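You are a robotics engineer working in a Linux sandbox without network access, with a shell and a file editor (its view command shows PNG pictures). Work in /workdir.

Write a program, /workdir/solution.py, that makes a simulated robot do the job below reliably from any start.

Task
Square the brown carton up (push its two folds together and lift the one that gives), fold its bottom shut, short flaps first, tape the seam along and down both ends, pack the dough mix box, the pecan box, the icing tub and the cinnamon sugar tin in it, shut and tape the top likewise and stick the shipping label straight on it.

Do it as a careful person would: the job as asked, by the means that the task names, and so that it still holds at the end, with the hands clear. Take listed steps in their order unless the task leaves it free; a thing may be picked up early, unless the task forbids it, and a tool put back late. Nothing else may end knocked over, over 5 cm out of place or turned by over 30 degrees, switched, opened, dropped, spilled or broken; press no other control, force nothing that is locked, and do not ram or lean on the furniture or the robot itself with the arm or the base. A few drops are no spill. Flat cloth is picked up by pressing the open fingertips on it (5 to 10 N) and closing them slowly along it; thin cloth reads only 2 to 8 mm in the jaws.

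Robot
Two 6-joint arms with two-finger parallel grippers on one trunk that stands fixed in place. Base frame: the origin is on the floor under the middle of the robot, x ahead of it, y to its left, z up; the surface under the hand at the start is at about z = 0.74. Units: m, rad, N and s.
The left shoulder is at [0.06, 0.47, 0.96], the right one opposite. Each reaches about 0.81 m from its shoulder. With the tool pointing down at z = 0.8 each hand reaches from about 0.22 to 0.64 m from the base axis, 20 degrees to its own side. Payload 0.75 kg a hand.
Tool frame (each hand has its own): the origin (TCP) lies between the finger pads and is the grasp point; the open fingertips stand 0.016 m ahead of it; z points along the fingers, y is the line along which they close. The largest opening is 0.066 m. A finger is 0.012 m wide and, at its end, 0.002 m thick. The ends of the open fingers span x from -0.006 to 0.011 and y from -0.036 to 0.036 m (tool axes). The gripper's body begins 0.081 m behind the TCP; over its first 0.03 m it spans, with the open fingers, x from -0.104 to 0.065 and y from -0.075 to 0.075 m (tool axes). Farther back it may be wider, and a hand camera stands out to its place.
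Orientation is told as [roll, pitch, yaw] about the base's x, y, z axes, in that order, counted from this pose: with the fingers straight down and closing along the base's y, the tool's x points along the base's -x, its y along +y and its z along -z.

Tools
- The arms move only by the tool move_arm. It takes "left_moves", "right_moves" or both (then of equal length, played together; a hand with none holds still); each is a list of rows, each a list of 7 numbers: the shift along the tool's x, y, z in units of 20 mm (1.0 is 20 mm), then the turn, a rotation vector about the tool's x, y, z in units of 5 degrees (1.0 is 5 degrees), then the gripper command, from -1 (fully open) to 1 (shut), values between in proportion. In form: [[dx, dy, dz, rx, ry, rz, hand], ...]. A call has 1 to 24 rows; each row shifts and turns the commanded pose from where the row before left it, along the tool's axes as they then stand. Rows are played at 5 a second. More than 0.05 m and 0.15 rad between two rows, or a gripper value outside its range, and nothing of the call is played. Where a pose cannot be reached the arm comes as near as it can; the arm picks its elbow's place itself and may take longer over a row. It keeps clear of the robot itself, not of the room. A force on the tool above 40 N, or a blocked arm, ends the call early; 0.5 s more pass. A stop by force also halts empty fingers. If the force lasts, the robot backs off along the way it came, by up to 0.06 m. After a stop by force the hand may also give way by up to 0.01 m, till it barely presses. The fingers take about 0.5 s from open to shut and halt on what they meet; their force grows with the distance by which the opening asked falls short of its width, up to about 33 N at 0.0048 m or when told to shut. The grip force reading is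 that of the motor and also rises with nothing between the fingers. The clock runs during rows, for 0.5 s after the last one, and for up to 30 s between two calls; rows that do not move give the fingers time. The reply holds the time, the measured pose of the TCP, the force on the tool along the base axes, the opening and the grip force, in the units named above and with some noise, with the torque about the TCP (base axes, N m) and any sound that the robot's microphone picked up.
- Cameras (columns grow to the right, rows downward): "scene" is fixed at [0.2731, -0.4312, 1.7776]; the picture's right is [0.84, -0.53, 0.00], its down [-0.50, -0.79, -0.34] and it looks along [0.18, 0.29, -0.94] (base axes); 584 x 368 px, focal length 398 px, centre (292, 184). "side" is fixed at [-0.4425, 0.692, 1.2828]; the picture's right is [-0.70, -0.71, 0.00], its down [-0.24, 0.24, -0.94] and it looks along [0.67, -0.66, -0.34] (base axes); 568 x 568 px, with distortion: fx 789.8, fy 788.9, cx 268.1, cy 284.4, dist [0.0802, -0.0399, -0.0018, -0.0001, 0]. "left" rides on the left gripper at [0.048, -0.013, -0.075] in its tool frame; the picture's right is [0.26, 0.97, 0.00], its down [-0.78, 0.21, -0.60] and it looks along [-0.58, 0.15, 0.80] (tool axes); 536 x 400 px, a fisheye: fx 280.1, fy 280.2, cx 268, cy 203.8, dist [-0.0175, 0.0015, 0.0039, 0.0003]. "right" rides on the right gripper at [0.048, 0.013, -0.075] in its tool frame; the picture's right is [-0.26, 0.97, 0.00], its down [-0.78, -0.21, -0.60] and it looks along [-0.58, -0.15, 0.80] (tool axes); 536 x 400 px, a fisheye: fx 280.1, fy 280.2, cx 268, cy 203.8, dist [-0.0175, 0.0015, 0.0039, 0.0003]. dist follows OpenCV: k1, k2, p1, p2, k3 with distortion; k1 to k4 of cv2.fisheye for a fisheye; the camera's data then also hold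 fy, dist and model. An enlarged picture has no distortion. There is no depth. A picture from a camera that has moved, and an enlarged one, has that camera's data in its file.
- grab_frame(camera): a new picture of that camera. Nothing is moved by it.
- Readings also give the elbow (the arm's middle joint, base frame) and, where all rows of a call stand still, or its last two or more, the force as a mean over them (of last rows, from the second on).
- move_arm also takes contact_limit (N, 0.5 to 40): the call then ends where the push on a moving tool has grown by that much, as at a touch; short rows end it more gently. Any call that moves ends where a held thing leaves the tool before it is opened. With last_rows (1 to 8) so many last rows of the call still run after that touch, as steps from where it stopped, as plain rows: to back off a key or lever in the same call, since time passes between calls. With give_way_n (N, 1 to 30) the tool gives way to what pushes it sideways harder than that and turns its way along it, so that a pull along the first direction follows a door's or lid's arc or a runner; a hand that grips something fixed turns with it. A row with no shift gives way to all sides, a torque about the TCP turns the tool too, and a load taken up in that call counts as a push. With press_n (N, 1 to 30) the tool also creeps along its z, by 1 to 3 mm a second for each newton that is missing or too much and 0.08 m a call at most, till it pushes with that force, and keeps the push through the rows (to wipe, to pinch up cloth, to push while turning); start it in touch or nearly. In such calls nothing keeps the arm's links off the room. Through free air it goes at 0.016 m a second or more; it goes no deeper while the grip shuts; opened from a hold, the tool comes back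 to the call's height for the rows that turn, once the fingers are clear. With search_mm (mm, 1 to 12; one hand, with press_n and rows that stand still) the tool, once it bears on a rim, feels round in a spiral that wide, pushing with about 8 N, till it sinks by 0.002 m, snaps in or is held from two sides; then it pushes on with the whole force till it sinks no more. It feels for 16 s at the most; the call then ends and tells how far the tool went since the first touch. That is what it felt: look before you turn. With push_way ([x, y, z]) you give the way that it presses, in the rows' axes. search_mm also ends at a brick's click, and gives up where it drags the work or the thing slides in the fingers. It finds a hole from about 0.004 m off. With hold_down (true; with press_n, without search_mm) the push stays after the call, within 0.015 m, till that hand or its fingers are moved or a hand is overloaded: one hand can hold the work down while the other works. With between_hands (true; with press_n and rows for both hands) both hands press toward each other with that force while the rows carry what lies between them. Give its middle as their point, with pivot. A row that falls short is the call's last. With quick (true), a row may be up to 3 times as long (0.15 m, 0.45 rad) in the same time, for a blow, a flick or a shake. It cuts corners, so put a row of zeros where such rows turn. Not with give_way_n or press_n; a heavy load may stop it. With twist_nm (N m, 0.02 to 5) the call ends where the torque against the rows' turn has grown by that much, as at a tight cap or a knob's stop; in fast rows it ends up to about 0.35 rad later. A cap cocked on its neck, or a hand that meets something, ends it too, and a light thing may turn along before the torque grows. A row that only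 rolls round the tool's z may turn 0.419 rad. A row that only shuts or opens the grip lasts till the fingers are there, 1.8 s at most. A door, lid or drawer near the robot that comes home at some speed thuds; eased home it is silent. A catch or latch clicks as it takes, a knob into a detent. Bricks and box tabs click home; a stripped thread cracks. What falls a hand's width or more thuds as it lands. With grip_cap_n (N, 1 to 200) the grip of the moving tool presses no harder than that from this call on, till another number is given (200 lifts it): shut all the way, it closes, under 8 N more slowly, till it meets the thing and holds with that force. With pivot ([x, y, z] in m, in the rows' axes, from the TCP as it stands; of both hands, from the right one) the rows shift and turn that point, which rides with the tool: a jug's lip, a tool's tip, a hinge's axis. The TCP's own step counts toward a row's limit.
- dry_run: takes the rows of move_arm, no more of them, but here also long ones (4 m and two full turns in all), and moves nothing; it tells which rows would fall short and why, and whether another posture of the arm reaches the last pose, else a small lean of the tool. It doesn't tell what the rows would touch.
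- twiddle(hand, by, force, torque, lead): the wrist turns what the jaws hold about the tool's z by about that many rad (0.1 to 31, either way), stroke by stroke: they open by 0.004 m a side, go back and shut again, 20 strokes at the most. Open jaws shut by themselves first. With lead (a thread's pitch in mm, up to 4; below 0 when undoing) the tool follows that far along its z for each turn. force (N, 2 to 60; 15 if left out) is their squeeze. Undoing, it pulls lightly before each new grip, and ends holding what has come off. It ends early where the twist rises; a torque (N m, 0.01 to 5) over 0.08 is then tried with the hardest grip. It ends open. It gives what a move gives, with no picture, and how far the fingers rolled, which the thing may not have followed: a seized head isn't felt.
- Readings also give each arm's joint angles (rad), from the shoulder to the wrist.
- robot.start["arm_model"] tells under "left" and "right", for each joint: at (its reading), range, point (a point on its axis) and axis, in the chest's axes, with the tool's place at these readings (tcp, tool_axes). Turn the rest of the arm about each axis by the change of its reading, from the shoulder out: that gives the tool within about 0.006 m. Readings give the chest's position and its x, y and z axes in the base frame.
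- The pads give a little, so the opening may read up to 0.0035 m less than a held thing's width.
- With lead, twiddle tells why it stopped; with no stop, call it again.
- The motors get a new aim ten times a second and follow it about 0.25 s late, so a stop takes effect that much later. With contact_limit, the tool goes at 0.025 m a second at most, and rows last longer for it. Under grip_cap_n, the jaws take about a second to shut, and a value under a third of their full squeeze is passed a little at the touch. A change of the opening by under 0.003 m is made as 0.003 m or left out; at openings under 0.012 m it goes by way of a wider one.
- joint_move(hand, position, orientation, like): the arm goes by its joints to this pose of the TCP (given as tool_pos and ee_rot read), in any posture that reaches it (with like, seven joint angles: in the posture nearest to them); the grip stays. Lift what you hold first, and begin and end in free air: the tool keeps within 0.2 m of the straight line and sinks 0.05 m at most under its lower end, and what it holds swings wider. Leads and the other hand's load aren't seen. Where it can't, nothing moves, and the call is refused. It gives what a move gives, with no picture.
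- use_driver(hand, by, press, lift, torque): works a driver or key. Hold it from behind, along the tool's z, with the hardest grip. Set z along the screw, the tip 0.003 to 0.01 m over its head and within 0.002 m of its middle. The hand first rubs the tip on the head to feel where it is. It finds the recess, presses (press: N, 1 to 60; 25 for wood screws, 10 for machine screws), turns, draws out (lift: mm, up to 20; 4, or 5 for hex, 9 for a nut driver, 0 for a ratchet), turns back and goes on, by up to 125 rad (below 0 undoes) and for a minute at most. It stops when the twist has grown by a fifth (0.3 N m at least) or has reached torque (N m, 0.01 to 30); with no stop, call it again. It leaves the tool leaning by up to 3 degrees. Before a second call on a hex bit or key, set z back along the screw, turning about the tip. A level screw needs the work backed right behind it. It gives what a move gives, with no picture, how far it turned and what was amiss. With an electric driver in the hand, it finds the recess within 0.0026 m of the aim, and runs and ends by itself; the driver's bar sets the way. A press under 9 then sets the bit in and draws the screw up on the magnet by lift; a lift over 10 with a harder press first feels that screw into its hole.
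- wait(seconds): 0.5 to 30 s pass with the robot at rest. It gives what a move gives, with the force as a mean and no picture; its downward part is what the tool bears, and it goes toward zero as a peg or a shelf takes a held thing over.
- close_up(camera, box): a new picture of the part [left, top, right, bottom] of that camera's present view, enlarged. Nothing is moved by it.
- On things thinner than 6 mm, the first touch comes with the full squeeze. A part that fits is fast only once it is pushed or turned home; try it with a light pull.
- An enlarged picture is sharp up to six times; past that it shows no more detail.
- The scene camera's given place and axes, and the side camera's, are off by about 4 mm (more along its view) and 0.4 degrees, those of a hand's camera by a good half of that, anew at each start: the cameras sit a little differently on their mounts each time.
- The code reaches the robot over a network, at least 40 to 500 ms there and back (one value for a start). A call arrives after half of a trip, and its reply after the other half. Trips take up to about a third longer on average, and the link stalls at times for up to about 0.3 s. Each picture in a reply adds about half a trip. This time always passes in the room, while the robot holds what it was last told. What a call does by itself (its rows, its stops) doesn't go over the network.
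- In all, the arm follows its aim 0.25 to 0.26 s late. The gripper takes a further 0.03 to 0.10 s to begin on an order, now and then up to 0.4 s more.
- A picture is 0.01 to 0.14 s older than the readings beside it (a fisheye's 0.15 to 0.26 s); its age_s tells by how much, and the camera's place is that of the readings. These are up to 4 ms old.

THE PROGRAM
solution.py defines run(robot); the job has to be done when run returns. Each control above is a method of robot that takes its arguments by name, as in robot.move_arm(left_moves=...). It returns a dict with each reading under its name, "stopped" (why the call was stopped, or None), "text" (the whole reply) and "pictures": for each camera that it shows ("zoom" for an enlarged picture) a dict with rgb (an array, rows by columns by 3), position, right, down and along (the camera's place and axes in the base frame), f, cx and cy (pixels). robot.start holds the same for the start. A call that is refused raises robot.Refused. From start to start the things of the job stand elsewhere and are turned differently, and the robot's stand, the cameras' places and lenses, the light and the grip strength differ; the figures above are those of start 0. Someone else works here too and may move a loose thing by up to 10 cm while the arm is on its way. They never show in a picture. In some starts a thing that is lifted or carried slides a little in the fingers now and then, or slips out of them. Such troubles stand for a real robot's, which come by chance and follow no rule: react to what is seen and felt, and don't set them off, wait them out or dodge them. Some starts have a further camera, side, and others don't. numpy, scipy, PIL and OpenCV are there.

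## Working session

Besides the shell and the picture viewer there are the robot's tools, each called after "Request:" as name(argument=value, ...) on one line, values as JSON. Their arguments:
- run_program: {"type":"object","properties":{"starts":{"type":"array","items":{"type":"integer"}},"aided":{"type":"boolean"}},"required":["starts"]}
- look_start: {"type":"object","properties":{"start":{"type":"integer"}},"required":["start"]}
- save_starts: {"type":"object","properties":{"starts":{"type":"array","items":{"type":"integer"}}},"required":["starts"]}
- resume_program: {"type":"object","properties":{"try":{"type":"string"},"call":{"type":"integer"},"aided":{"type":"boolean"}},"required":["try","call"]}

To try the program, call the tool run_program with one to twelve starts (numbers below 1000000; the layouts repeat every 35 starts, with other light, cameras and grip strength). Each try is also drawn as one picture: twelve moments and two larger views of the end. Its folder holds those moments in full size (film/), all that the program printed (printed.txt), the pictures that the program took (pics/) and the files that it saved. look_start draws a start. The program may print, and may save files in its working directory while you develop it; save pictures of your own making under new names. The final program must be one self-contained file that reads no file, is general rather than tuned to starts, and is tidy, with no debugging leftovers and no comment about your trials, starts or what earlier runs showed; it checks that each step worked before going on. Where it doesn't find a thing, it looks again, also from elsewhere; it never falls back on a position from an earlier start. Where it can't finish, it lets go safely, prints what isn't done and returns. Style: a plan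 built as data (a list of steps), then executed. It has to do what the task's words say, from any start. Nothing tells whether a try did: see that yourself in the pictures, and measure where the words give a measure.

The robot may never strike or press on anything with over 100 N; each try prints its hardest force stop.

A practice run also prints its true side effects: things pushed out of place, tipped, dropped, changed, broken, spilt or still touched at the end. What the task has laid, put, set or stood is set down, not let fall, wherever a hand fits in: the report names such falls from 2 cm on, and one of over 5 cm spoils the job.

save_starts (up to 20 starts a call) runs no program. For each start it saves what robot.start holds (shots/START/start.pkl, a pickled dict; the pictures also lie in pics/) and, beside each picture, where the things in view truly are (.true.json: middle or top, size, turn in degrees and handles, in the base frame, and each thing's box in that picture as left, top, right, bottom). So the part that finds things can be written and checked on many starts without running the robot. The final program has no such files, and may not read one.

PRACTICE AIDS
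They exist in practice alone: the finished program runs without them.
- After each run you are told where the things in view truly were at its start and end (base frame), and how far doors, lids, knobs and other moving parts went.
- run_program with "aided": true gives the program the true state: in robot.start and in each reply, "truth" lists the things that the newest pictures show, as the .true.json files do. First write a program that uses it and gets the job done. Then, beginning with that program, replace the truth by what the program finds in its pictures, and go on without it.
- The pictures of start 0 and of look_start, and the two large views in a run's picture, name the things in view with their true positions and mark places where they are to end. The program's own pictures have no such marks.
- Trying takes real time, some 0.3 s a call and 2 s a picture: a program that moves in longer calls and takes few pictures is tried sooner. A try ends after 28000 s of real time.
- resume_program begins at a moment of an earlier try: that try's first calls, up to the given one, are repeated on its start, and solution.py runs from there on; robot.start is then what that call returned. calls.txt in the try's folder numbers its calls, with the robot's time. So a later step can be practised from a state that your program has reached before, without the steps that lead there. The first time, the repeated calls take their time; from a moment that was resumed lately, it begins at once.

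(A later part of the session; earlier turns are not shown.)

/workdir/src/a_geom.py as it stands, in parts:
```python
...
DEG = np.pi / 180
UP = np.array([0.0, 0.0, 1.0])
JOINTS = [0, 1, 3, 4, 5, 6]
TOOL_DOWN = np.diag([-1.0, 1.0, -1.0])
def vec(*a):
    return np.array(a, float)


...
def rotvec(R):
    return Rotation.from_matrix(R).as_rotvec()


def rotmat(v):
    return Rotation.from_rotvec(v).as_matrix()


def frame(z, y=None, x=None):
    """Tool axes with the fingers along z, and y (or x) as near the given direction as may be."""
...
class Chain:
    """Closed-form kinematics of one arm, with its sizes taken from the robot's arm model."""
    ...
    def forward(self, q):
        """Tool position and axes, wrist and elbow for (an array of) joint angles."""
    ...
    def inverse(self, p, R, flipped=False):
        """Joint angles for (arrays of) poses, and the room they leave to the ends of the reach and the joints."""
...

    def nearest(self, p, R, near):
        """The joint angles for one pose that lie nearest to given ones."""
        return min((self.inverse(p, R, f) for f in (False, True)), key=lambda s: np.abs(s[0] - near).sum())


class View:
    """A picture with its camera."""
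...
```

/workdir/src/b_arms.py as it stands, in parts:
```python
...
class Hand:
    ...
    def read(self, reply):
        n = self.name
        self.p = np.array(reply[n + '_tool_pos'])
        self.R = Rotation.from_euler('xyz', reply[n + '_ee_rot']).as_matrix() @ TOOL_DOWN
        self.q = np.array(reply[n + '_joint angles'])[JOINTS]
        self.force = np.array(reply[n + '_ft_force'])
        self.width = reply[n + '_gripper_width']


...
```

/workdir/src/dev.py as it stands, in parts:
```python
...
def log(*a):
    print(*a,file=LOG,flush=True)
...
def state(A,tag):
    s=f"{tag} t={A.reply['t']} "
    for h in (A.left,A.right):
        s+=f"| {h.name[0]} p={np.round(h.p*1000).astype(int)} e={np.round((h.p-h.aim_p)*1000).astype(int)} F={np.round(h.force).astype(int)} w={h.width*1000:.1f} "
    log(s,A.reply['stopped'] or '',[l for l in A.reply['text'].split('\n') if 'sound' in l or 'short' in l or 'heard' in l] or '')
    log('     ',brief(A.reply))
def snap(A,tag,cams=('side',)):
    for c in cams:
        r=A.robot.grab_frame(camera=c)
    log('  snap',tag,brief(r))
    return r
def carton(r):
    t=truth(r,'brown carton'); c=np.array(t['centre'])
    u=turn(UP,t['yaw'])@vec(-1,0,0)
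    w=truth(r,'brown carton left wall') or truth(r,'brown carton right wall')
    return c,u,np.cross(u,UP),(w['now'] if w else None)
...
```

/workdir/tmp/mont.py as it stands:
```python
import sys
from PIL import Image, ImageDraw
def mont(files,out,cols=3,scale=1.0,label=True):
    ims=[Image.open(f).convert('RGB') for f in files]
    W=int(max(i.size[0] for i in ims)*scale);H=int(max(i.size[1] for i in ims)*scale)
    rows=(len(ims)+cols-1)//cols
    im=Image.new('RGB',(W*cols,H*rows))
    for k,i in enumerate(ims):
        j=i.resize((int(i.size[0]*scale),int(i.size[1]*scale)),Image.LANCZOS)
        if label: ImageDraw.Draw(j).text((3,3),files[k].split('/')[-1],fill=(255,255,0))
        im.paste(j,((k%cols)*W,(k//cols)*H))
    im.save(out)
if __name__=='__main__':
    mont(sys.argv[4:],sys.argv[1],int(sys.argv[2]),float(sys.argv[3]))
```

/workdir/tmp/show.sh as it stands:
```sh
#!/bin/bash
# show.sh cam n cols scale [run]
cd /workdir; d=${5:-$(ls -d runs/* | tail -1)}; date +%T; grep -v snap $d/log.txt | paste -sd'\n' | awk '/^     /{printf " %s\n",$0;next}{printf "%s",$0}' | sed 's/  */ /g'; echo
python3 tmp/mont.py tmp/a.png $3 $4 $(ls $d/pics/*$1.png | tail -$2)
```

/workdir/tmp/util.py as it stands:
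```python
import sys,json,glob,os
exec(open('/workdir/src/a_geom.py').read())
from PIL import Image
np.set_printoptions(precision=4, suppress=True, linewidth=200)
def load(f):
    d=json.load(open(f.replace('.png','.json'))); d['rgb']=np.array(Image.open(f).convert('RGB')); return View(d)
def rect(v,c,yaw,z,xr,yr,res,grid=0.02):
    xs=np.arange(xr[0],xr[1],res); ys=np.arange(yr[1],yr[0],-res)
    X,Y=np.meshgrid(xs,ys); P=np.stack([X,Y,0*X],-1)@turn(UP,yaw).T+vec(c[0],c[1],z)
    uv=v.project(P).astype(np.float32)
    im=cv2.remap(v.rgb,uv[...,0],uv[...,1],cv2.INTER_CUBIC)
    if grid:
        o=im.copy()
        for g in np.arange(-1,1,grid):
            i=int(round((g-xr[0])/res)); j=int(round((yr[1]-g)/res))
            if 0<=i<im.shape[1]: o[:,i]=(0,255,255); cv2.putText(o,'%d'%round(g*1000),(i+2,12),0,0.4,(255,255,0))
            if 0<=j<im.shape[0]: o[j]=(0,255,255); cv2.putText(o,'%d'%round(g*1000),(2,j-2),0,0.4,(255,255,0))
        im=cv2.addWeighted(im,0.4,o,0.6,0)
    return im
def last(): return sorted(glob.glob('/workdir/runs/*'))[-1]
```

```bash
cd /workdir && tmp/show.sh "" 13 4 0.7
```

```text
13:18:06
down t=6.5 | l p=[367 128 755] e=[1 1 3] F=[-2 3 4] w=0.0 | r p=[ 358 -309 758] e=[3 4 6] F=[2 1 4] w=0.0 BOX[0.382, -0.009, 0.744] yaw-92.0 tilt1 Kbf=0 Ktf=0 Kw=178 fbf=0 ftf=0 lbf=0 ltf=0 lw=2
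push t=8.4 | l p=[372 124 755] e=[11 19 -2] F=[-9 16 5] w=0.0 | r p=[ 353 -303 758] e=[ 2 -15 0] F=[ -9 -15 3] w=0.0 BOX[0.388, -0.005, 0.745] yaw-94.0 tilt1 Kbf=0 Ktf=0 Kw=178 fbf=0 ftf=0 lbf=0 ltf=0 lw=2
push t=10.2 | l p=[372 124 755] e=[32 38 -3] F=[-3 23 13] w=0.0 | r p=[ 352 -302 762] e=[ 5 -33 -4] F=[ -9 -26 2] w=0.0 BOX[0.388, -0.005, 0.746] yaw-95.0 tilt1 Kbf=0 Ktf=0 Kw=178 fbf=0 ftf=0 lbf=0 ltf=0 lw=2
T-8 t=11.7 | l p=[372 123 755] e=[32 38 -3] F=[-2 23 11] w=0.0 | r p=[ 353 -302 770] e=[ 6 -33 -4] F=[ -9 -24 1] w=0.0 BOX[0.388, -0.006, 0.748] yaw-94.0 tilt1 Kbf=0 Ktf=0 Kw=178 fbf=-0 ftf=0 lbf=0 ltf=0 lw=2
T-11 t=12.9 | l p=[372 123 755] e=[32 38 -3] F=[-2 24 12] w=0.0 | r p=[ 355 -302 773] e=[ 8 -34 -1] F=[ -9 -26 3] w=0.0 BOX[0.389, -0.006, 0.749] yaw-94.0 tilt1 Kbf=0 Ktf=0 Kw=178 fbf=-0 ftf=0 lbf=0 ltf=0 lw=2
T-14 t=14.1 | l p=[372 123 755] e=[32 38 -3] F=[-1 23 11] w=0.0 | r p=[ 355 -302 773] e=[ 8 -35 0] F=[-10 -26 3] w=0.0 BOX[0.389, -0.006, 0.749] yaw-94.0 tilt1 Kbf=0 Ktf=0 Kw=178 fbf=-0 ftf=0 lbf=0 ltf=0 lw=2
T-17 t=15.2 | l p=[372 123 755] e=[32 38 -3] F=[-2 24 11] w=0.0 | r p=[ 355 -302 773] e=[ 8 -35 0] F=[-10 -27 3] w=0.0 BOX[0.389, -0.006, 0.748] yaw-94.0 tilt1 Kbf=0 Ktf=0 Kw=178 fbf=-0 ftf=0 lbf=0 ltf=0 lw=2
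T-20 t=16.4 | l p=[340 89 757] e=[0 4 0] F=[-5 6 4] w=0.0 | r p=[ 346 -262 776] e=[-1 3 3] F=[-7 -5 2] w=0.0 BOX[0.367, -0.04, 0.742] yaw-85.0 tilt0 Kbf=0.1 Ktf=0.1 Kw=178 fbf=0 ftf=0.2 lbf=0.1 ltf=0 lw=2
T-23 t=17.6 | l p=[340 89 758] e=[0 4 0] F=[-5 6 4] w=0.0 | r p=[ 347 -263 775] e=[0 2 2] F=[-7 -7 2] w=0.0 BOX[0.367, -0.04, 0.742] yaw-85.0 tilt0 Kbf=0.1 Ktf=0.1 Kw=178 fbf=0 ftf=0.2 lbf=0.1 ltf=0 lw=2
T-26 t=18.8 | l p=[340 89 758] e=[0 4 0] F=[-5 4 3] w=0.0 | r p=[ 347 -262 775] e=[0 2 3] F=[-7 -7 3] w=0.0 BOX[0.367, -0.04, 0.742] yaw-85.0 tilt0 Kbf=0.1 Ktf=0.1 Kw=178 fbf=0 ftf=0.2 lbf=0.1 ltf=0 lw=2
T-29 t=20.0 | l p=[341 89 758] e=[0 4 0] F=[-4 5 3] w=0.0 | r p=[ 347 -262 774] e=[0 1 2] F=[-8 -7 4] w=0.0 BOX[0.367, -0.04, 0.742] yaw-85.0 tilt0 Kbf=0.1 Ktf=0.1 Kw=178 fbf=0 ftf=0.2 lbf=0.1 ltf=0 lw=2
T-32 t=21.2 | l p=[341 89 758] e=[1 3 0] F=[-4 4 3] w=0.0 | r p=[ 347 -260 773] e=[0 2 2] F=[-7 -8 4] w=0.0 BOX[0.367, -0.04, 0.742] yaw-85.0 tilt0 Kbf=0.1 Ktf=0.1 Kw=178 fbf=0 ftf=0.2 lbf=0.1 ltf=0 lw=2
g25 t=23.5 | l p=[361 107 758] e=[0 2 0] F=[-5 4 1] w=0.0 | r p=[ 357 -265 819] e=[ 0 5 -4] F=[ 9 8 -5] w=0.0 BOX[0.367, -0.04, 0.742] yaw-85.0 tilt0 Kbf=0.1 Ktf=0.1 Kw=178 fbf=0 ftf=0.2 lbf=0.1 ltf=0 lw=2
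g40 t=25.3 | l p=[361 107 758] e=[0 2 0] F=[-5 3 1] w=0.0 | r p=[ 356 -247 853] e=[-2 -1 -7] F=[ 0 0 -7] w=0.0 BOX[0.367, -0.04, 0.742] yaw-85.0 tilt0 Kbf=0.1 Ktf=0.1 Kw=178 fbf=0 ftf=0.2 lbf=0.1 ltf=0 lw=2
g55 t=27.2 | l p=[362 105 757] e=[ 1 -1 -1] F=[ 4 -5 0] w=0.0 | r p=[ 358 -213 889] e=[-1 0 0] F=[-7 -8 -2] w=0.0 BOX[0.367, -0.04, 0.742] yaw-85.0 tilt0 Kbf=0.1 Ktf=0.1 Kw=178 fbf=0 ftf=0.2 lbf=0.1 ltf=0 lw=2
g70 t=28.9 | l p=[366 98 762] e=[ 5 -1 4] F=[ 0 -1 2] w=0.0 | r p=[ 358 -184 913] e=[-1 -1 2] F=[ -8 -10 -1] w=0.0 BOX[0.367, -0.04, 0.742] yaw-85.0 tilt0 Kbf=0.1 Ktf=0.1 Kw=178 fbf=0 ftf=0.2 lbf=0.1 ltf=0 lw=2
g80 t=30.3 | l p=[365 89 760] e=[ 5 -1 4] F=[ 1 -1 3] w=0.0 | r p=[ 361 -166 920] e=[ 0 -1 2] F=[ -8 -11 -2] w=0.0 BOX[0.367, -0.04, 0.742] yaw-85.0 tilt0 Kbf=0.1 Ktf=0.1 Kw=178 fbf=0 ftf=0.2 lbf=0.1 ltf=0 lw=2
```

View /workdir/tmp/a.png

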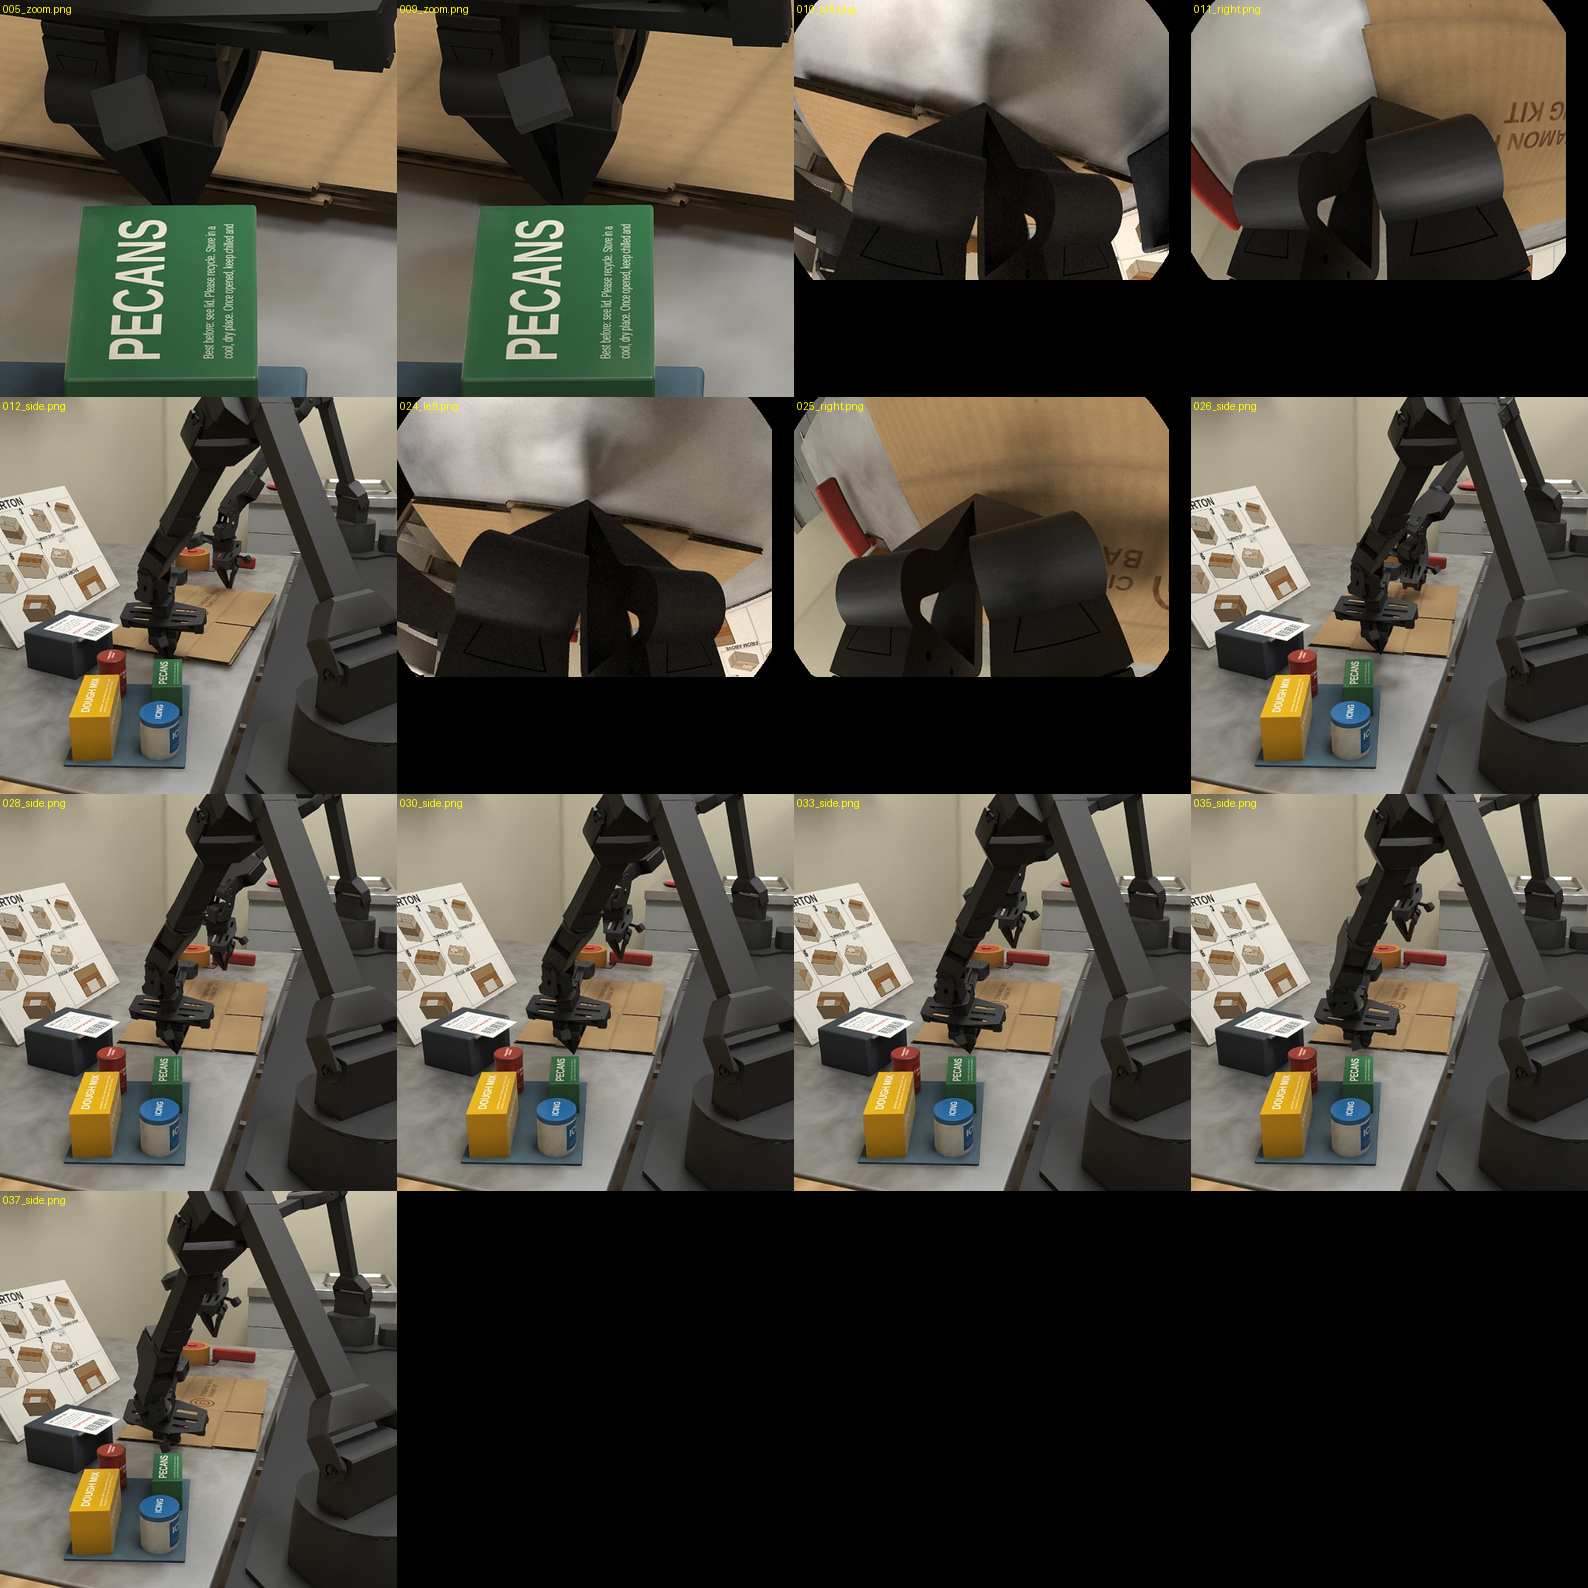

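```bash
cd /workdir && cat > tmp/k.py <<'E'
exec(open('tmp/util.py').read())
import pickle
st=pickle.load(open('shots/24/start.pkl','rb'))
ch={n:Chain(st['arm_model'][n],np.array(st['chest position'])) for n in ('left','right')}
def jac(c,q):
    p,R,_,_=c.forward(q); J=np.zeros((6,6))
    for i in range(6):
        d=np.zeros(6); d[i]=1e-5; p1,R1,_,_=c.forward(q+d)
        J[:3,i]=(p1-p)/1e-5; J[3:,i]=rotvec(R1@R.T)/1e-5
    return J
REC=pickle.load(open(sys.argv[1],'rb'))
for n in ('left','right'):
    print(n)
    for r in REC:
        if r['n']==n:
            tau=jac(ch[n],r['q']).T@np.r_[r['F'],r['T']]
            print(np.round((r['q']-r['cmd'])*1000).astype(int),np.round(tau,2))
E
python3 tmp/k.py runs/015_start24/rec.pkl
```

```text
left
[ -5  -5  12 -14   0   4] [ 0.7   0.6   3.42 -0.3   2.26 -0.06]
[  2 -12  -4 -23   1  21] [-0.35 -1.57 -1.31 -0.01 -0.2  -0.08]
[  2  -8   2 -23   0  20] [ 0.12 -1.04  0.59 -0.19  0.77 -0.15]
[-40  -5  16 -25   4   3] [-2.21  0.88  5.68 -0.96  2.29  0.1 ]
[-102   -5   13  -38   21    6] [-6.32 -1.89  4.77 -1.55  2.22  0.18]
[-102   -5   13  -41   19   10] [-6.55 -1.49  4.46 -1.61  1.88  0.15]
[-102   -5   11  -41   19   10] [-6.88 -1.28  5.09 -1.72  2.14  0.17]
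[-100   -5   11  -43   19   10] [-7.11 -1.61  4.36 -1.72  1.72  0.15]
[-100   -5   11  -43   19   10] [-6.77 -1.14  4.88 -1.69  1.96  0.17]
[ -2  -5   4 -24   9  10] [ 0.64 -0.11  2.41 -0.22  1.6  -0.09]
[ -2  -5   2 -24   9  10] [ 0.32  0.04  2.35 -0.29  1.45 -0.1 ]
[ -2  -5   2 -24   9  10] [ 0.95  0.17  2.26 -0.15  1.48 -0.1 ]
[ -2  -5   2 -24   9  10] [ 0.19  0.15  2.   -0.32  1.2  -0.11]
[ -2  -5   0 -24   9  10] [ 0.57 -0.15  1.68 -0.17  1.17 -0.09]
[  0  -3   2 -21   4  13] [ 0.32  0.62  2.22 -0.26  0.9  -0.03]
[  0  -3   1 -21   4  13] [ 0.77  0.62  1.91 -0.14  0.82 -0.03]
[  1   5 -11 -25   2  12] [ 0.13 -1.1  -2.4   0.23 -0.68 -0.1 ]
[  0  -7 -13 -37  -4  25] [ 0.09 -1.39 -1.06  0.11 -0.25 -0.08]
[  1  -6 -13 -30  -8  26] [-0.18 -1.87 -1.46  0.21 -0.15 -0.09]
right
[-1  9 -4 21  1 -7] [ 0.1  -0.02 -3.34  0.08 -1.93  0.03]
[ -1 -18 -11  24  11 -18] [-0.11 -1.81 -1.85 -0.02 -0.31  0.03]
[ -1 -17  -7  25   8 -18] [-0.11 -1.57 -1.34 -0.01 -0.07  0.04]
[-43  -8  16  10   5 -14] [-3.1   1.7   6.06 -0.71  2.98  0.16]
[-84   0  25  -4  14  -7] [-6.19  3.51  9.2  -1.68  4.51  0.27]
[-84   4  21  -9  18   0] [-5.79  3.53  8.88 -1.46  4.46  0.28]
[-88  -5  20  -8  23  -7] [-6.24  3.09  9.1  -1.55  4.86  0.25]
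[-88  -6  23  -8  21  -2] [-6.3   3.1   9.2  -1.43  4.96  0.27]
[-89  -9  27 -11  15  -3] [-6.54  3.47  9.65 -1.37  5.15  0.22]
[  1 -10  -1  13   4  -8] [-0.12  0.54  3.06  0.53  1.49  0.1 ]
[ -1 -11   6  12  -8  -2] [-0.65  0.8   3.4   0.39  1.63  0.06]
[  0 -10   3  10  -3  -6] [-0.63  0.45  3.23  0.37  1.68  0.03]
[ -2  -9   2  12  -7 -10] [-0.41  0.35  3.36  0.53  1.84  0.02]
[ 1 -9  3  8 -7 -4] [-0.63  0.24  3.33  0.44  1.89 -0.  ]
[  7  22 -20   6  10   6] [ 0.53  0.33 -3.43 -0.23 -2.13 -0.06]
[ 0 16  4  4 -2 -1] [ 0.06  2.2   1.25  0.09 -0.48 -0.05]
[-1 -2  4  1 -1 -1] [-0.48  1.37  3.58  0.04  1.58 -0.03]
[  1 -10   6   1  -1   1] [-0.71  0.9   3.94 -0.06  2.23 -0.03]
[ -2 -10   5   1   1  -1] [-0.77  1.03  3.94 -0.06  2.2  -0.01]
```

View /workdir/runs/015_start24/pics/009_zoom.png

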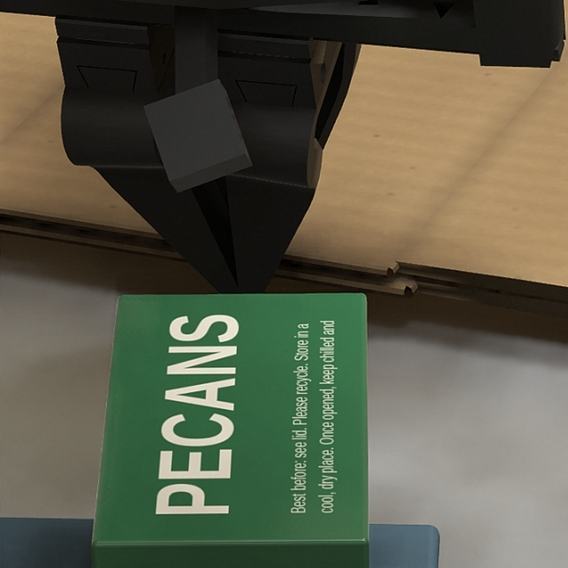

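```bash
cd /workdir && cat src/exp6.py; python3 - <<'E'
exec(open('tmp/util.py').read())
import pickle
D=pickle.load(open('runs/012_start24/D.pkl','rb'))
print(type(D), len(D)); 
print(D[0] if isinstance(D,list) else D.keys())
E
```

```text
def run(robot):
    import pickle
    A=Arms(robot); L,R=A.left,A.right
    rng=np.random.default_rng(1); D=[]
    for i in range(70):
        for h,s in ((L,1),(R,-1)):
            while True:
                if i%3==0:
                    p=vec(rng.uniform(0.33,0.5),s*rng.uniform(0.17,0.5),rng.uniform(0.93,1.08))
                    Rt=turn(UP,rng.uniform(-60,60))@turn((0,1,0),-rng.uniform(0,40))@TOOL_DOWN@turn(UP,rng.uniform(-70,70))
                    q,room=h.chain.inverse(p,Rt)
                else:
                    q=h.chain.nearest(h.aim_p,h.aim_R,h.q)[0]+rng.uniform(-1,1,6)*(0.08 if i%3==1 else 0.02); p,Rt,_,_=h.chain.forward(q); room=h.chain.inverse(p,Rt)[1]
                if room>0.15 and q[4]>0.4 and p[2]>0.9: break
            q0=h.q.copy(); st=A.swing(h,q); q1=h.q.copy()
            D.append(dict(h=h.name,q0=q0,cmd=q,q=h.q.copy(),p=h.p,R=h.R,F=h.force,T=np.array(A.reply[h.name+'_ft_torque']),st=st))
    pickle.dump(D,open('D.pkl','wb'))
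<class 'list'> 140
{'h': 'left', 'q0': array([ 0.283, -0.115,  1.827,  0.002,  1.443,  0.281]), 'cmd': array([ 0.0638, -0.0157,  1.9774, -0.2091,  1.0709,  1.2813]), 'q': array([ 0.063, -0.019,  1.965, -0.195,  1.08 ,  1.264]), 'p': array([0.4182, 0.482 , 0.9562]), 'R': array([[-0.4212, -0.8973,  0.1321],
       [-0.8836,  0.4388,  0.1633],
       [-0.2045, -0.0479, -0.9777]]), 'F': array([ 0.8, -0.6,  4.9]), 'T': array([-0.07,  0.31,  0.06]), 'st': None}
```

```bash
cd /workdir && python3 - <<'E'
exec(open('tmp/util.py').read())
import pickle
D=pickle.load(open('runs/012_start24/D.pkl','rb'))
im=np.full((600,1500,3),255,np.uint8)
for a,n in enumerate(('left','right')):
    d=[x for x in D if x['h']==n]
    for j in range(6):
        x0,y0=125+250*j,150+300*a
        cv2.line(im,(x0-120,y0),(x0+120,y0),(200,200,200)); cv2.line(im,(x0,y0-140),(x0,y0+140),(200,200,200))
        for k in (-20,-10,10,20): cv2.line(im,(x0-120,y0-4*k),(x0+120,y0-4*k),(235,235,235))
        for x in d:
            dq=x['q'][j]-x['q0'][j]; e=x['q'][j]-x['cmd'][j]
            cv2.circle(im,(int(x0+20*np.arcsinh(dq/0.004)),int(y0-4000*e)),2,(200,0,0),-1)
Image.fromarray(im).save('tmp/a.png')
E
```

```text
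(no output)
```

View /workdir/tmp/a.png

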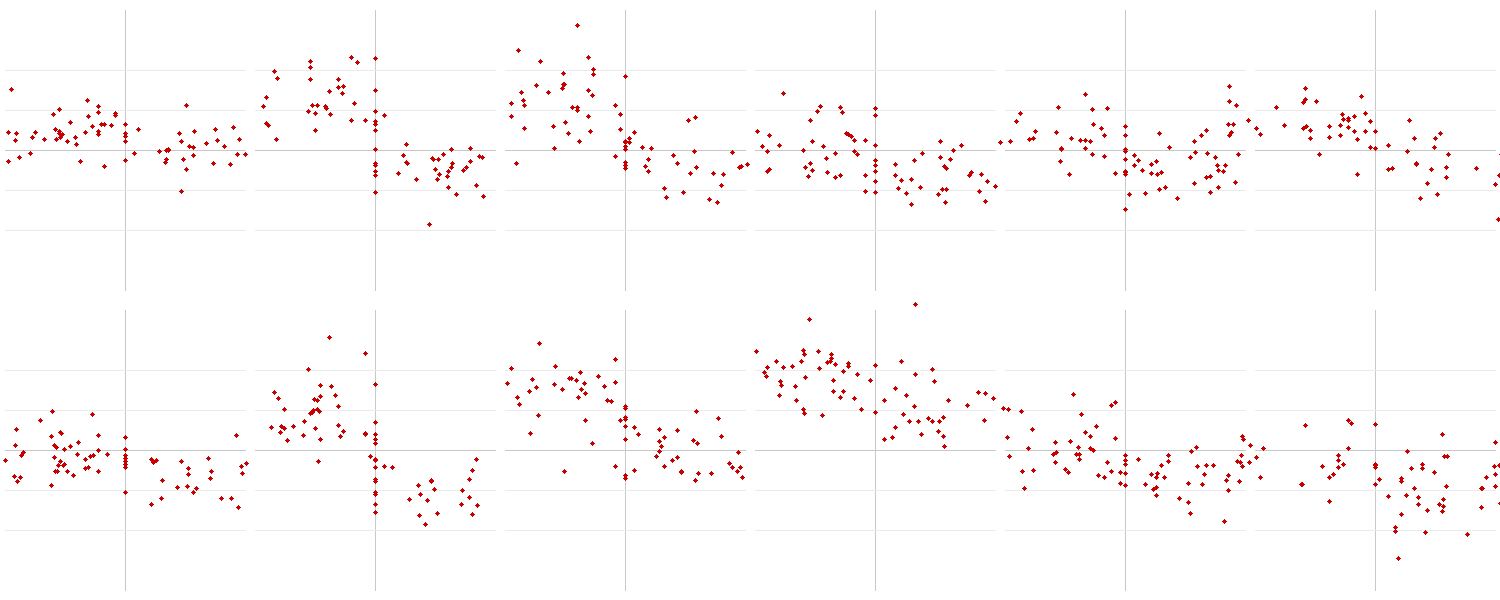

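```bash
cd /workdir && python3 - <<'E'
exec(open('tmp/util.py').read())
import pickle
D=pickle.load(open('runs/012_start24/D.pkl','rb'))
st=pickle.load(open('shots/24/start.pkl','rb'))
for n in ('left','right'):
    ch=Chain(st['arm_model'][n],np.array(st['chest position']))
    d=[x for x in D if x['h']==n]
    p0=np.array(st[n+'_tool_pos']); R0=Rotation.from_euler('xyz',st[n+'_ee_rot']).as_matrix()@TOOL_DOWN
    cmd=np.array([x['cmd'] for x in d]); q=np.array([x['q'] for x in d]); dq=q-np.array([x['q0'] for x in d])
    P,R,_,_=ch.forward(cmd); m=np.abs(dq)>0.005
    Pm=np.array([x['p'] for x in d]); Rm=np.array([x['R'] for x in d])
    Pf,Rf,_,_=ch.forward(q); print('FK vs reading',(Pf-Pm).mean(0),(Pf-Pm).std(0),Rotation.from_matrix(Rf@np.swapaxes(Rm,1,2)).as_rotvec().std(0))
    qm=ch.inverse(Pm,Rm)[0]; print('IK(reading)-q',(qm-q).mean(0),(qm-q).std(0))
    for name,Q in (('q',q),('ik',qm)):
      def res(x):
        M=rotmat(x[3:6]); c=ch.inverse(p0+x[:3]+(P-p0)@M.T,M@R)[0]
        return np.r_[((Q-c+np.sign(dq)*x[6:12]-x[12:18])*m).ravel(),x[12:18]*0.3]
      s=least_squares(res,np.zeros(18))
      print(n,name,'rot0',st[n+'_ee_rot'],'dp',s.x[:3],'dr',s.x[3:6],'band',s.x[6:12],'bias',s.x[12:],'\n  rms',np.sqrt((s.fun[:-6].reshape(-1,6)**2).sum(0)/m.sum(0)))
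E
```

```text
FK vs reading [ 0.     -0.0001  0.    ] [0.0002 0.0003 0.0003] [0.0012 0.0011 0.0011]
IK(reading)-q [-0.0001 -0.0002  0.0006 -0.0002 -0.0004  0.0007] [0.0008 0.0008 0.0009 0.0015 0.001  0.0015]
left q rot0 [0.003, 0.014, 0.0] dp [ 0.0001 -0.      0.0024] dr [ 0.001  -0.0135  0.0019] band [0.0023 0.009  0.0083 0.004  0.0042 0.0049] bias [ 0.      0.0117  0.0032  0.0043  0.0041 -0.0036] 
  rms [0.0037 0.0044 0.0064 0.0038 0.0044 0.0048]
left ik rot0 [0.003, 0.014, 0.0] dp [ 0.0003 -0.0002  0.0018] dr [ 0.0002 -0.0131  0.001 ] band [0.0023 0.0091 0.0084 0.0038 0.0042 0.0048] bias [ 0.      0.0102  0.0031  0.003   0.0055 -0.002 ] 
  rms [0.0037 0.0045 0.0063 0.0038 0.0042 0.005 ]
FK vs reading [-0.     -0.      0.0001] [0.0002 0.0003 0.0003] [0.001 0.001 0.001]
IK(reading)-q [ 0.0001 -0.0001  0.0005 -0.0002 -0.0008  0.0009] [0.0008 0.0007 0.001  0.0012 0.0011 0.0013]
right q rot0 [-0.014, 0.01, 0.005] dp [-0.0012  0.0004  0.0078] dr [ 0.0158 -0.0055 -0.0009] band [0.0032 0.0102 0.0075 0.0043 0.0042 0.004 ] bias [ 0.      0.0113  0.0031  0.0006 -0.0008 -0.0001] 
  rms [0.0031 0.0052 0.0055 0.0038 0.0044 0.0046]
right ik rot0 [-0.014, 0.01, 0.005] dp [-0.0009  0.0004  0.0079] dr [ 0.0159 -0.0067 -0.001 ] band [0.0031 0.0102 0.0074 0.0042 0.0041 0.0039] bias [-0.      0.0111  0.004   0.001  -0.0007  0.0002] 
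  rms [0.003  0.0051 0.0054 0.0038 0.0044 0.0047]
```

```bash
cd /workdir && python3 - <<'E'
s=open('src/a_geom.py').read()
s=s.replace('''    def nearest(self, p, R, near):''','''    def jacobian(self, q):
        """How the tool's position changes with each joint angle."""
        p = self.forward(q + 1e-5 * np.eye(7, 6, -1))[0]
        return (p[1:] - p[0]).T / 1e-5

    def nearest(self, p, R, near):''')
open('src/a_geom.py','w').write(s)
E
cat > src/b_arms.py <<'E'
class Unfinished(Exception):
    """A step could not be completed."""


OPEN, SHUT = -1.0, 1.0
NO_PUSH = np.zeros(3)
STIFFNESS = vec(68, 300, 250, 60, 120, 20)
STICTION = vec(2.5, 9.5, 8, 4, 4, 4.5) / 1000
SAG = vec(0, 11, 3, 0, 0, 0) / 1000


def jaw(width):
    """The gripper command for an opening."""
    return float(np.clip(1 - 2 * width / 0.066, -1, 1))


class Pose:
    """A wanted place and axes of a tool, with its grip (None: as it is) and the force it is to exert."""

    def __init__(self, p, R, grip=None, push=NO_PUSH):
        self.p, self.R, self.grip, self.push = np.array(p, float), np.array(R, float), grip, np.array(push, float)

    def but(self, shift=0.0, **changes):
        return Pose(**{**vars(self), 'p': self.p + shift, **changes})

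    def toward(self, other, part):
        return Pose(self.p + (other.p - self.p) * part, self.R @ rotmat(rotvec(self.R.T @ other.R) * part),
                    self.grip if other.grip is None else other.grip, self.push + (other.push - self.push) * part)


def holding(point, R, offset, grip=None, push=NO_PUSH):
    """The pose that brings a point given in the tool's frame to a point of the room."""
    return Pose(point - R @ offset, R, grip, push)


class Hand:
    """One arm: its readings, the pose it is meant to have, and the command that makes up for its soft joints."""

    def __init__(self, name, start):
        self.name = name
        self.chain = Chain(start['arm_model'][name], np.array(start['chest position']))
        self.read(start)
        self.goal, self.goal_q = Pose(self.p, self.R, OPEN), self.q
        self.aim_p, self.aim_R = self.p + 0.004 * UP, TOOL_DOWN
        self.way, self.trim = np.zeros(6), np.zeros(6)

    def read(self, reply):
        n = self.name
        self.p = np.array(reply[n + '_tool_pos'])
        self.R = Rotation.from_euler('xyz', reply[n + '_ee_rot']).as_matrix() @ TOOL_DOWN
        self.q = self.chain.nearest(self.p, self.R, np.array(reply[n + '_joint angles'])[JOINTS])[0]
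        self.force = np.array(reply[n + '_ft_force'])
        self.width = reply[n + '_gripper_width']

    def halted(self):
        self.aim_p, self.aim_R = self.p, self.R
        self.goal, self.goal_q = Pose(self.p, self.R, self.goal.grip), self.q

    def row(self, pose):
        """The row of move_arm that leads on to a pose."""
        q = self.chain.nearest(pose.p, pose.R, self.goal_q)[0]
        change = q - self.goal_q
        self.way = np.clip(self.way + change / 0.002, -1, 1)
        self.trim *= np.exp(-np.abs(change).max() / 0.5)
        self.goal, self.goal_q = pose, q
        strain = self.chain.jacobian(q).T @ pose.push / STIFFNESS
        p, R, _, _ = self.chain.forward(q + STICTION * self.way - SAG + self.trim + strain)
        shift, twist = self.aim_R.T @ (p - self.aim_p), rotvec(self.aim_R.T @ R)
        part = 1 / max(1, np.linalg.norm(shift) / 0.049, np.linalg.norm(twist) / 0.148)
        self.aim_p, self.aim_R = self.aim_p + self.aim_R @ shift * part, self.aim_R @ rotmat(twist * part)
        return [float(v) for v in (*shift * part / 0.02, *twist * part / (5 * DEG), pose.grip)]

    def correct(self):
        """Take the present lag of the joints into the next commands."""
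        lag = self.goal_q - self.q
        self.way = np.where(np.abs(lag) > 0.002, np.sign(lag), self.way)
        self.trim = np.clip(self.trim + lag, -0.06, 0.06)


class Arms:
    """Moves the hands through poses given in the base frame."""

    def __init__(self, robot):
        self.robot = robot
        self.left, self.right = self.hands = Hand('left', robot.start), Hand('right', robot.start)
        self.reply = robot.start

    def take(self, reply):
        self.reply = reply
        for hand in self.hands:
            hand.read(reply)
        return reply['stopped'] or ('out of reach' if 'out of reach' in reply['text'] else None)

    def play(self, paths, **options):
        """Play equally long lists of poses, one pose a row. Returns why it was stopped, if it was."""
        for first in range(0, len(next(iter(paths.values()))), 24):
            rows = {hand.name + '_moves': [hand.row(pose) for pose in path[first:first + 24]]
                    for hand, path in paths.items()}
            stopped = self.take(self.robot.move_arm(**rows, **options))
            if stopped:
                for hand in paths:
                    hand.halted()
                return stopped
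        return None

    def move(self, left=None, right=None, step=0.03, spin=6.0, **options):
        """Go through waypoints on straight lines; both hands pass theirs together."""
        ways = {h: (w if isinstance(w, list) else [w]) for h, w in zip(self.hands, (left, right)) if w is not None}
        paths = {h: [h.goal] for h in ways}
        for k in range(max(len(w) for w in ways.values())):
            legs = {h: (paths[h][-1], w[min(k, len(w) - 1)]) for h, w in ways.items()}
            n = int(np.ceil(max(max(1, np.linalg.norm(b.p - a.p) / step, np.linalg.norm(b.push - a.push) / 4,
                                    np.linalg.norm(rotvec(a.R.T @ b.R)) / (spin * DEG)) for a, b in legs.values())))
            for h, (a, b) in legs.items():
                paths[h] += [a.toward(b, i / n) for i in range(1, n + 1)]
        return self.play({h: path[1:] for h, path in paths.items()}, **options)

    def go(self, hand, way, **options):
        return self.move(**{hand.name: way}, **options)

    def settle(self, *hands, within=0.002):
        """Bring hands that are in free air onto their poses."""
        for _ in range(3):
            off = [h for h in hands if np.linalg.norm(h.p - h.goal.p) > within]
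            if not off:
                return
            for hand in off:
                hand.correct()
            self.play({h: [h.goal] for h in off})

    def swing(self, hand, *postures, pace=0.1):
        """Go through postures (joint angles) on straight lines in the joints' space."""
        q, path = hand.goal_q, []
        for goal in postures:
            p, R, _, _ = hand.chain.forward(np.linspace(q, goal, 50))
            turned = Rotation.from_matrix(R[1:] @ np.swapaxes(R[:-1], 1, 2)).magnitude().max() * 49
            moved = np.linalg.norm(np.diff(p, axis=0), axis=1).max() * 49
            n = int(np.ceil(max(1, turned / pace, moved / (0.3 * pace), np.abs(goal - q).max() / (1.5 * pace))))
            p, R, _, _ = hand.chain.forward(np.linspace(q, goal, n + 1)[1:])
            path += [Pose(a, b, hand.goal.grip) for a, b in zip(p, R)]
            q = goal
        return self.play({hand: path})

    def grip(self, hand, value, **options):
        return self.play({hand: [hand.goal.but(grip=value)] * 2}, **options)

    def look(self, camera):
        return View(self.robot.grab_frame(camera=camera)['pictures'][camera])

    def zoom(self, camera, box):
        return View(self.robot.close_up(camera=camera, box=[float(v) for v in box])['pictures']['zoom'])


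E
python3 - <<'E'
s=open('/workdir/src/dev.py').read()
s=s[:s.index('import pickle')]
s=s.replace("h.p-h.aim_p","h.p-h.goal.p")
open('/workdir/src/dev.py','w').write(s)
E
cat > src/exp9.py <<'E'
def run(robot):
    A=Arms(robot); L,R=A.left,A.right
    c,u,v,_=carton(robot.start); c[2]=0.74
    def P(a,b,w): return c+a*u+b*v+w*UP
    def lt(p,T,F=0,Fz=0):
        Rt=frame(-UP*np.cos(T*DEG)-u*np.sin(T*DEG),x=u); return holding(p,Rt,vec(0.009,0,0.016),SHUT,-F*u+Fz*UP)
    def rt(p,T,F=0,Fz=0):
        Rt=frame(-UP*np.cos(T*DEG)+u*np.sin(T*DEG),y=u); return holding(p,Rt,vec(0.004,-0.033,0.016),OPEN,F*u+Fz*UP)
    T=25
    A.move(left=lt(P(0.15,-0.02,0.2),T),right=rt(P(-0.32,-0.02,0.2),27)); state(A,'above')
    A.move(left=lt(P(0.15,-0.02,0.02),T),right=rt(P(-0.32,-0.02,0.02),27)); state(A,'near')
    A.settle(L,R,within=0.001); state(A,'settled')
    A.move(left=lt(P(0.15,-0.02,-0.008),T),right=rt(P(-0.32,-0.02,-0.008),27),step=0.005); state(A,'down')
    zl=L.p[2]-lt(P(0,0,0),T).p[2]; zr=R.p[2]-rt(P(0,0,0),27).p[2]; log('table',zl,zr)
    A.move(left=lt(P(0.124,-0.02,zl-0.001),T),right=rt(P(-0.286,-0.02,zr),27),step=0.005); state(A,'in')
    for h in (-0.001,0.0015,0.003,0.0045):
        A.move(left=lt(P(0.135,-0.02,zl+h),T),right=rt(P(-0.286,-0.02,zr+0.002),27),step=0.005)
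        if h>0: A.settle(L,within=0.0007)
        state(A,'h%g'%h)
        A.move(left=lt(P(0.124,-0.02,zl+h),T,8),right=rt(P(-0.286,-0.02,zr+0.002),27,8),step=0.005); state(A,' 8N')
        A.move(left=lt(P(0.124,-0.02,zl+h),T,22),right=rt(P(-0.286,-0.02,zr+0.012),27,22),step=0.005); state(A,' 22N')
        A.zoom('left',[200,100,330,197])
        if carton(A.reply)[3]>4: break
    snap(A,'',('side',))
E
cat src/a_geom.py src/b_arms.py src/dev.py src/exp9.py > solution.py
```

```text
(no output)
```

Request:
run_program(starts=[24], aided=true)

```text
start 24: the program ran to its end; ended at 37 s after 33 calls; force stops 5, the hardest at 42 N; side effects: kit carton left is still touched; picture: runs/016_start24/film.png
truly, at the start (base frame, m): brown carton middle [0.382, -0.01, 0.742], turned -92.0 degrees; dough mix box middle [0.395, 0.377, 0.779], turned -72.0 degrees; brown carton inside top [0.332, -0.008, 0.828], turned -92.0 degrees; pecan box middle [0.33, 0.262, 0.771], turned -72.0 degrees; icing tub middle [0.302, 0.378, 0.774], turned -75.0 degrees; cinnamon sugar tin middle [0.424, 0.265, 0.78], turned -75.0 degrees; shipping label middle [0.524, 0.175, 0.815], turned -99.0 degrees; brown carton left wall middle [0.383, 0.026, 0.749], turned to 2.0 degrees (shut 90.0, open 0.0); brown carton left bottom flap middle [0.288, 0.029, 0.749], turned to 0.0 degrees (shut 90.0, open 0.0); brown carton front bottom flap middle [0.283, -0.006, 0.742], turned to 0.0 degrees (shut 90.0, open 0.0); packing board middle [0.361, 0.323, 0.742], turned -75.0 degrees; brown carton back wall middle [0.375, -0.179, 0.752], turned to 178.0 degrees (shut 90.0, open 0.0); brown carton back bottom flap middle [0.277, -0.176, 0.752], turned to 0.0 degrees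 (shut 90.0, open 0.0); brown carton left top flap middle [0.478, 0.022, 0.749], turned to 0.0 degrees (shut 90.0, open 0.0); brown carton front top flap middle [0.481, -0.013, 0.742], turned to 0.0 degrees (shut 90.0, open 0.0); brown carton back top flap middle [0.474, -0.183, 0.752], turned to 0.0 degrees (shut 90.0, open 0.0)
truly, at the end (base frame, m): brown carton middle [0.381, 0.029, 0.742], turned -108.0 degrees; dough mix box middle [0.395, 0.377, 0.779], turned -72.0 degrees; brown carton inside top [0.334, 0.045, 0.828], turned -108.0 degrees; pecan box middle [0.33, 0.262, 0.771], turned -72.0 degrees; icing tub middle [0.302, 0.378, 0.774], turned -75.0 degrees; cinnamon sugar tin middle [0.424, 0.265, 0.78], turned -75.0 degrees; shipping label middle [0.524, 0.175, 0.815], turned -99.0 degrees; brown carton left wall middle [0.392, 0.063, 0.749], turned to 2.0 degrees (shut 90.0, open 0.0); brown carton left bottom flap middle [0.301, 0.092, 0.749], turned to -0.1 degrees (shut 90.0, open 0.0); brown carton right top flap middle [0.408, -0.195, 0.745], turned to 0.0 degrees (shut 90.0, open 0.0); brown carton right wall middle [0.318, -0.166, 0.745], turned to 2.0 degrees (shut 90.0, open 0.0); brown carton front bottom flap middle [0.287, 0.06, 0.742], turned to 0.2 degrees (shut 90.0, open 0.0); brown carton back top flap middle [0.423, -0.163, 0.752], turned to 0.1 degrees (shut 90.0, open 0.0); brown carton back wall middle [0.329, -0.132, 0.752], turned to 178.0 degrees (shut 90.0, open 0.0); brown carton left top flap middle [0.482, 0.034, 0.749], turned to -0.3 degrees (shut 90.0, open 0.0); brown carton front top flap middle [0.475, -0.001, 0.742], turned to 0.2 degrees (shut 90.0, open 0.0)
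truly, parts that move: brown carton left wall turns from 90 (shut) to 0 (open) degrees: 2 at the start, 2 to 3.4 on the way, 2 at the end; brown carton left bottom flap turns from 90 (shut) to 0 (open) degrees: 0 at the start, -0.1 to 0 on the way, -0.1 at the end; brown carton front bottom flap turns from 90 (shut) to 0 (open) degrees: 0 at the start, 0 to 0.2 on the way, 0.2 at the end; brown carton back wall turns from 90 (shut) to 0 (open) degrees: 178 at the start, 176.6 to 178 on the way, 178 at the end; brown carton back bottom flap turns from 90 (shut) to 0 (open) degrees: 0 at the start, 0 to 0.1 on the way, 0.1 at the end; brown carton left top flap turns from 90 (shut) to 0 (open) degrees: 0 at the start, -0.3 to 0 on the way, -0.3 at the end; brown carton front top flap turns from 90 (shut) to 0 (open) degrees: 0 at the start, 0 to 0.2 on the way, 0.2 at the end; brown carton back top flap turns from 90 (shut) to 0 (open) degrees: 0 at the start, 0 to 0.1 on the way, 0.1 at the end
```

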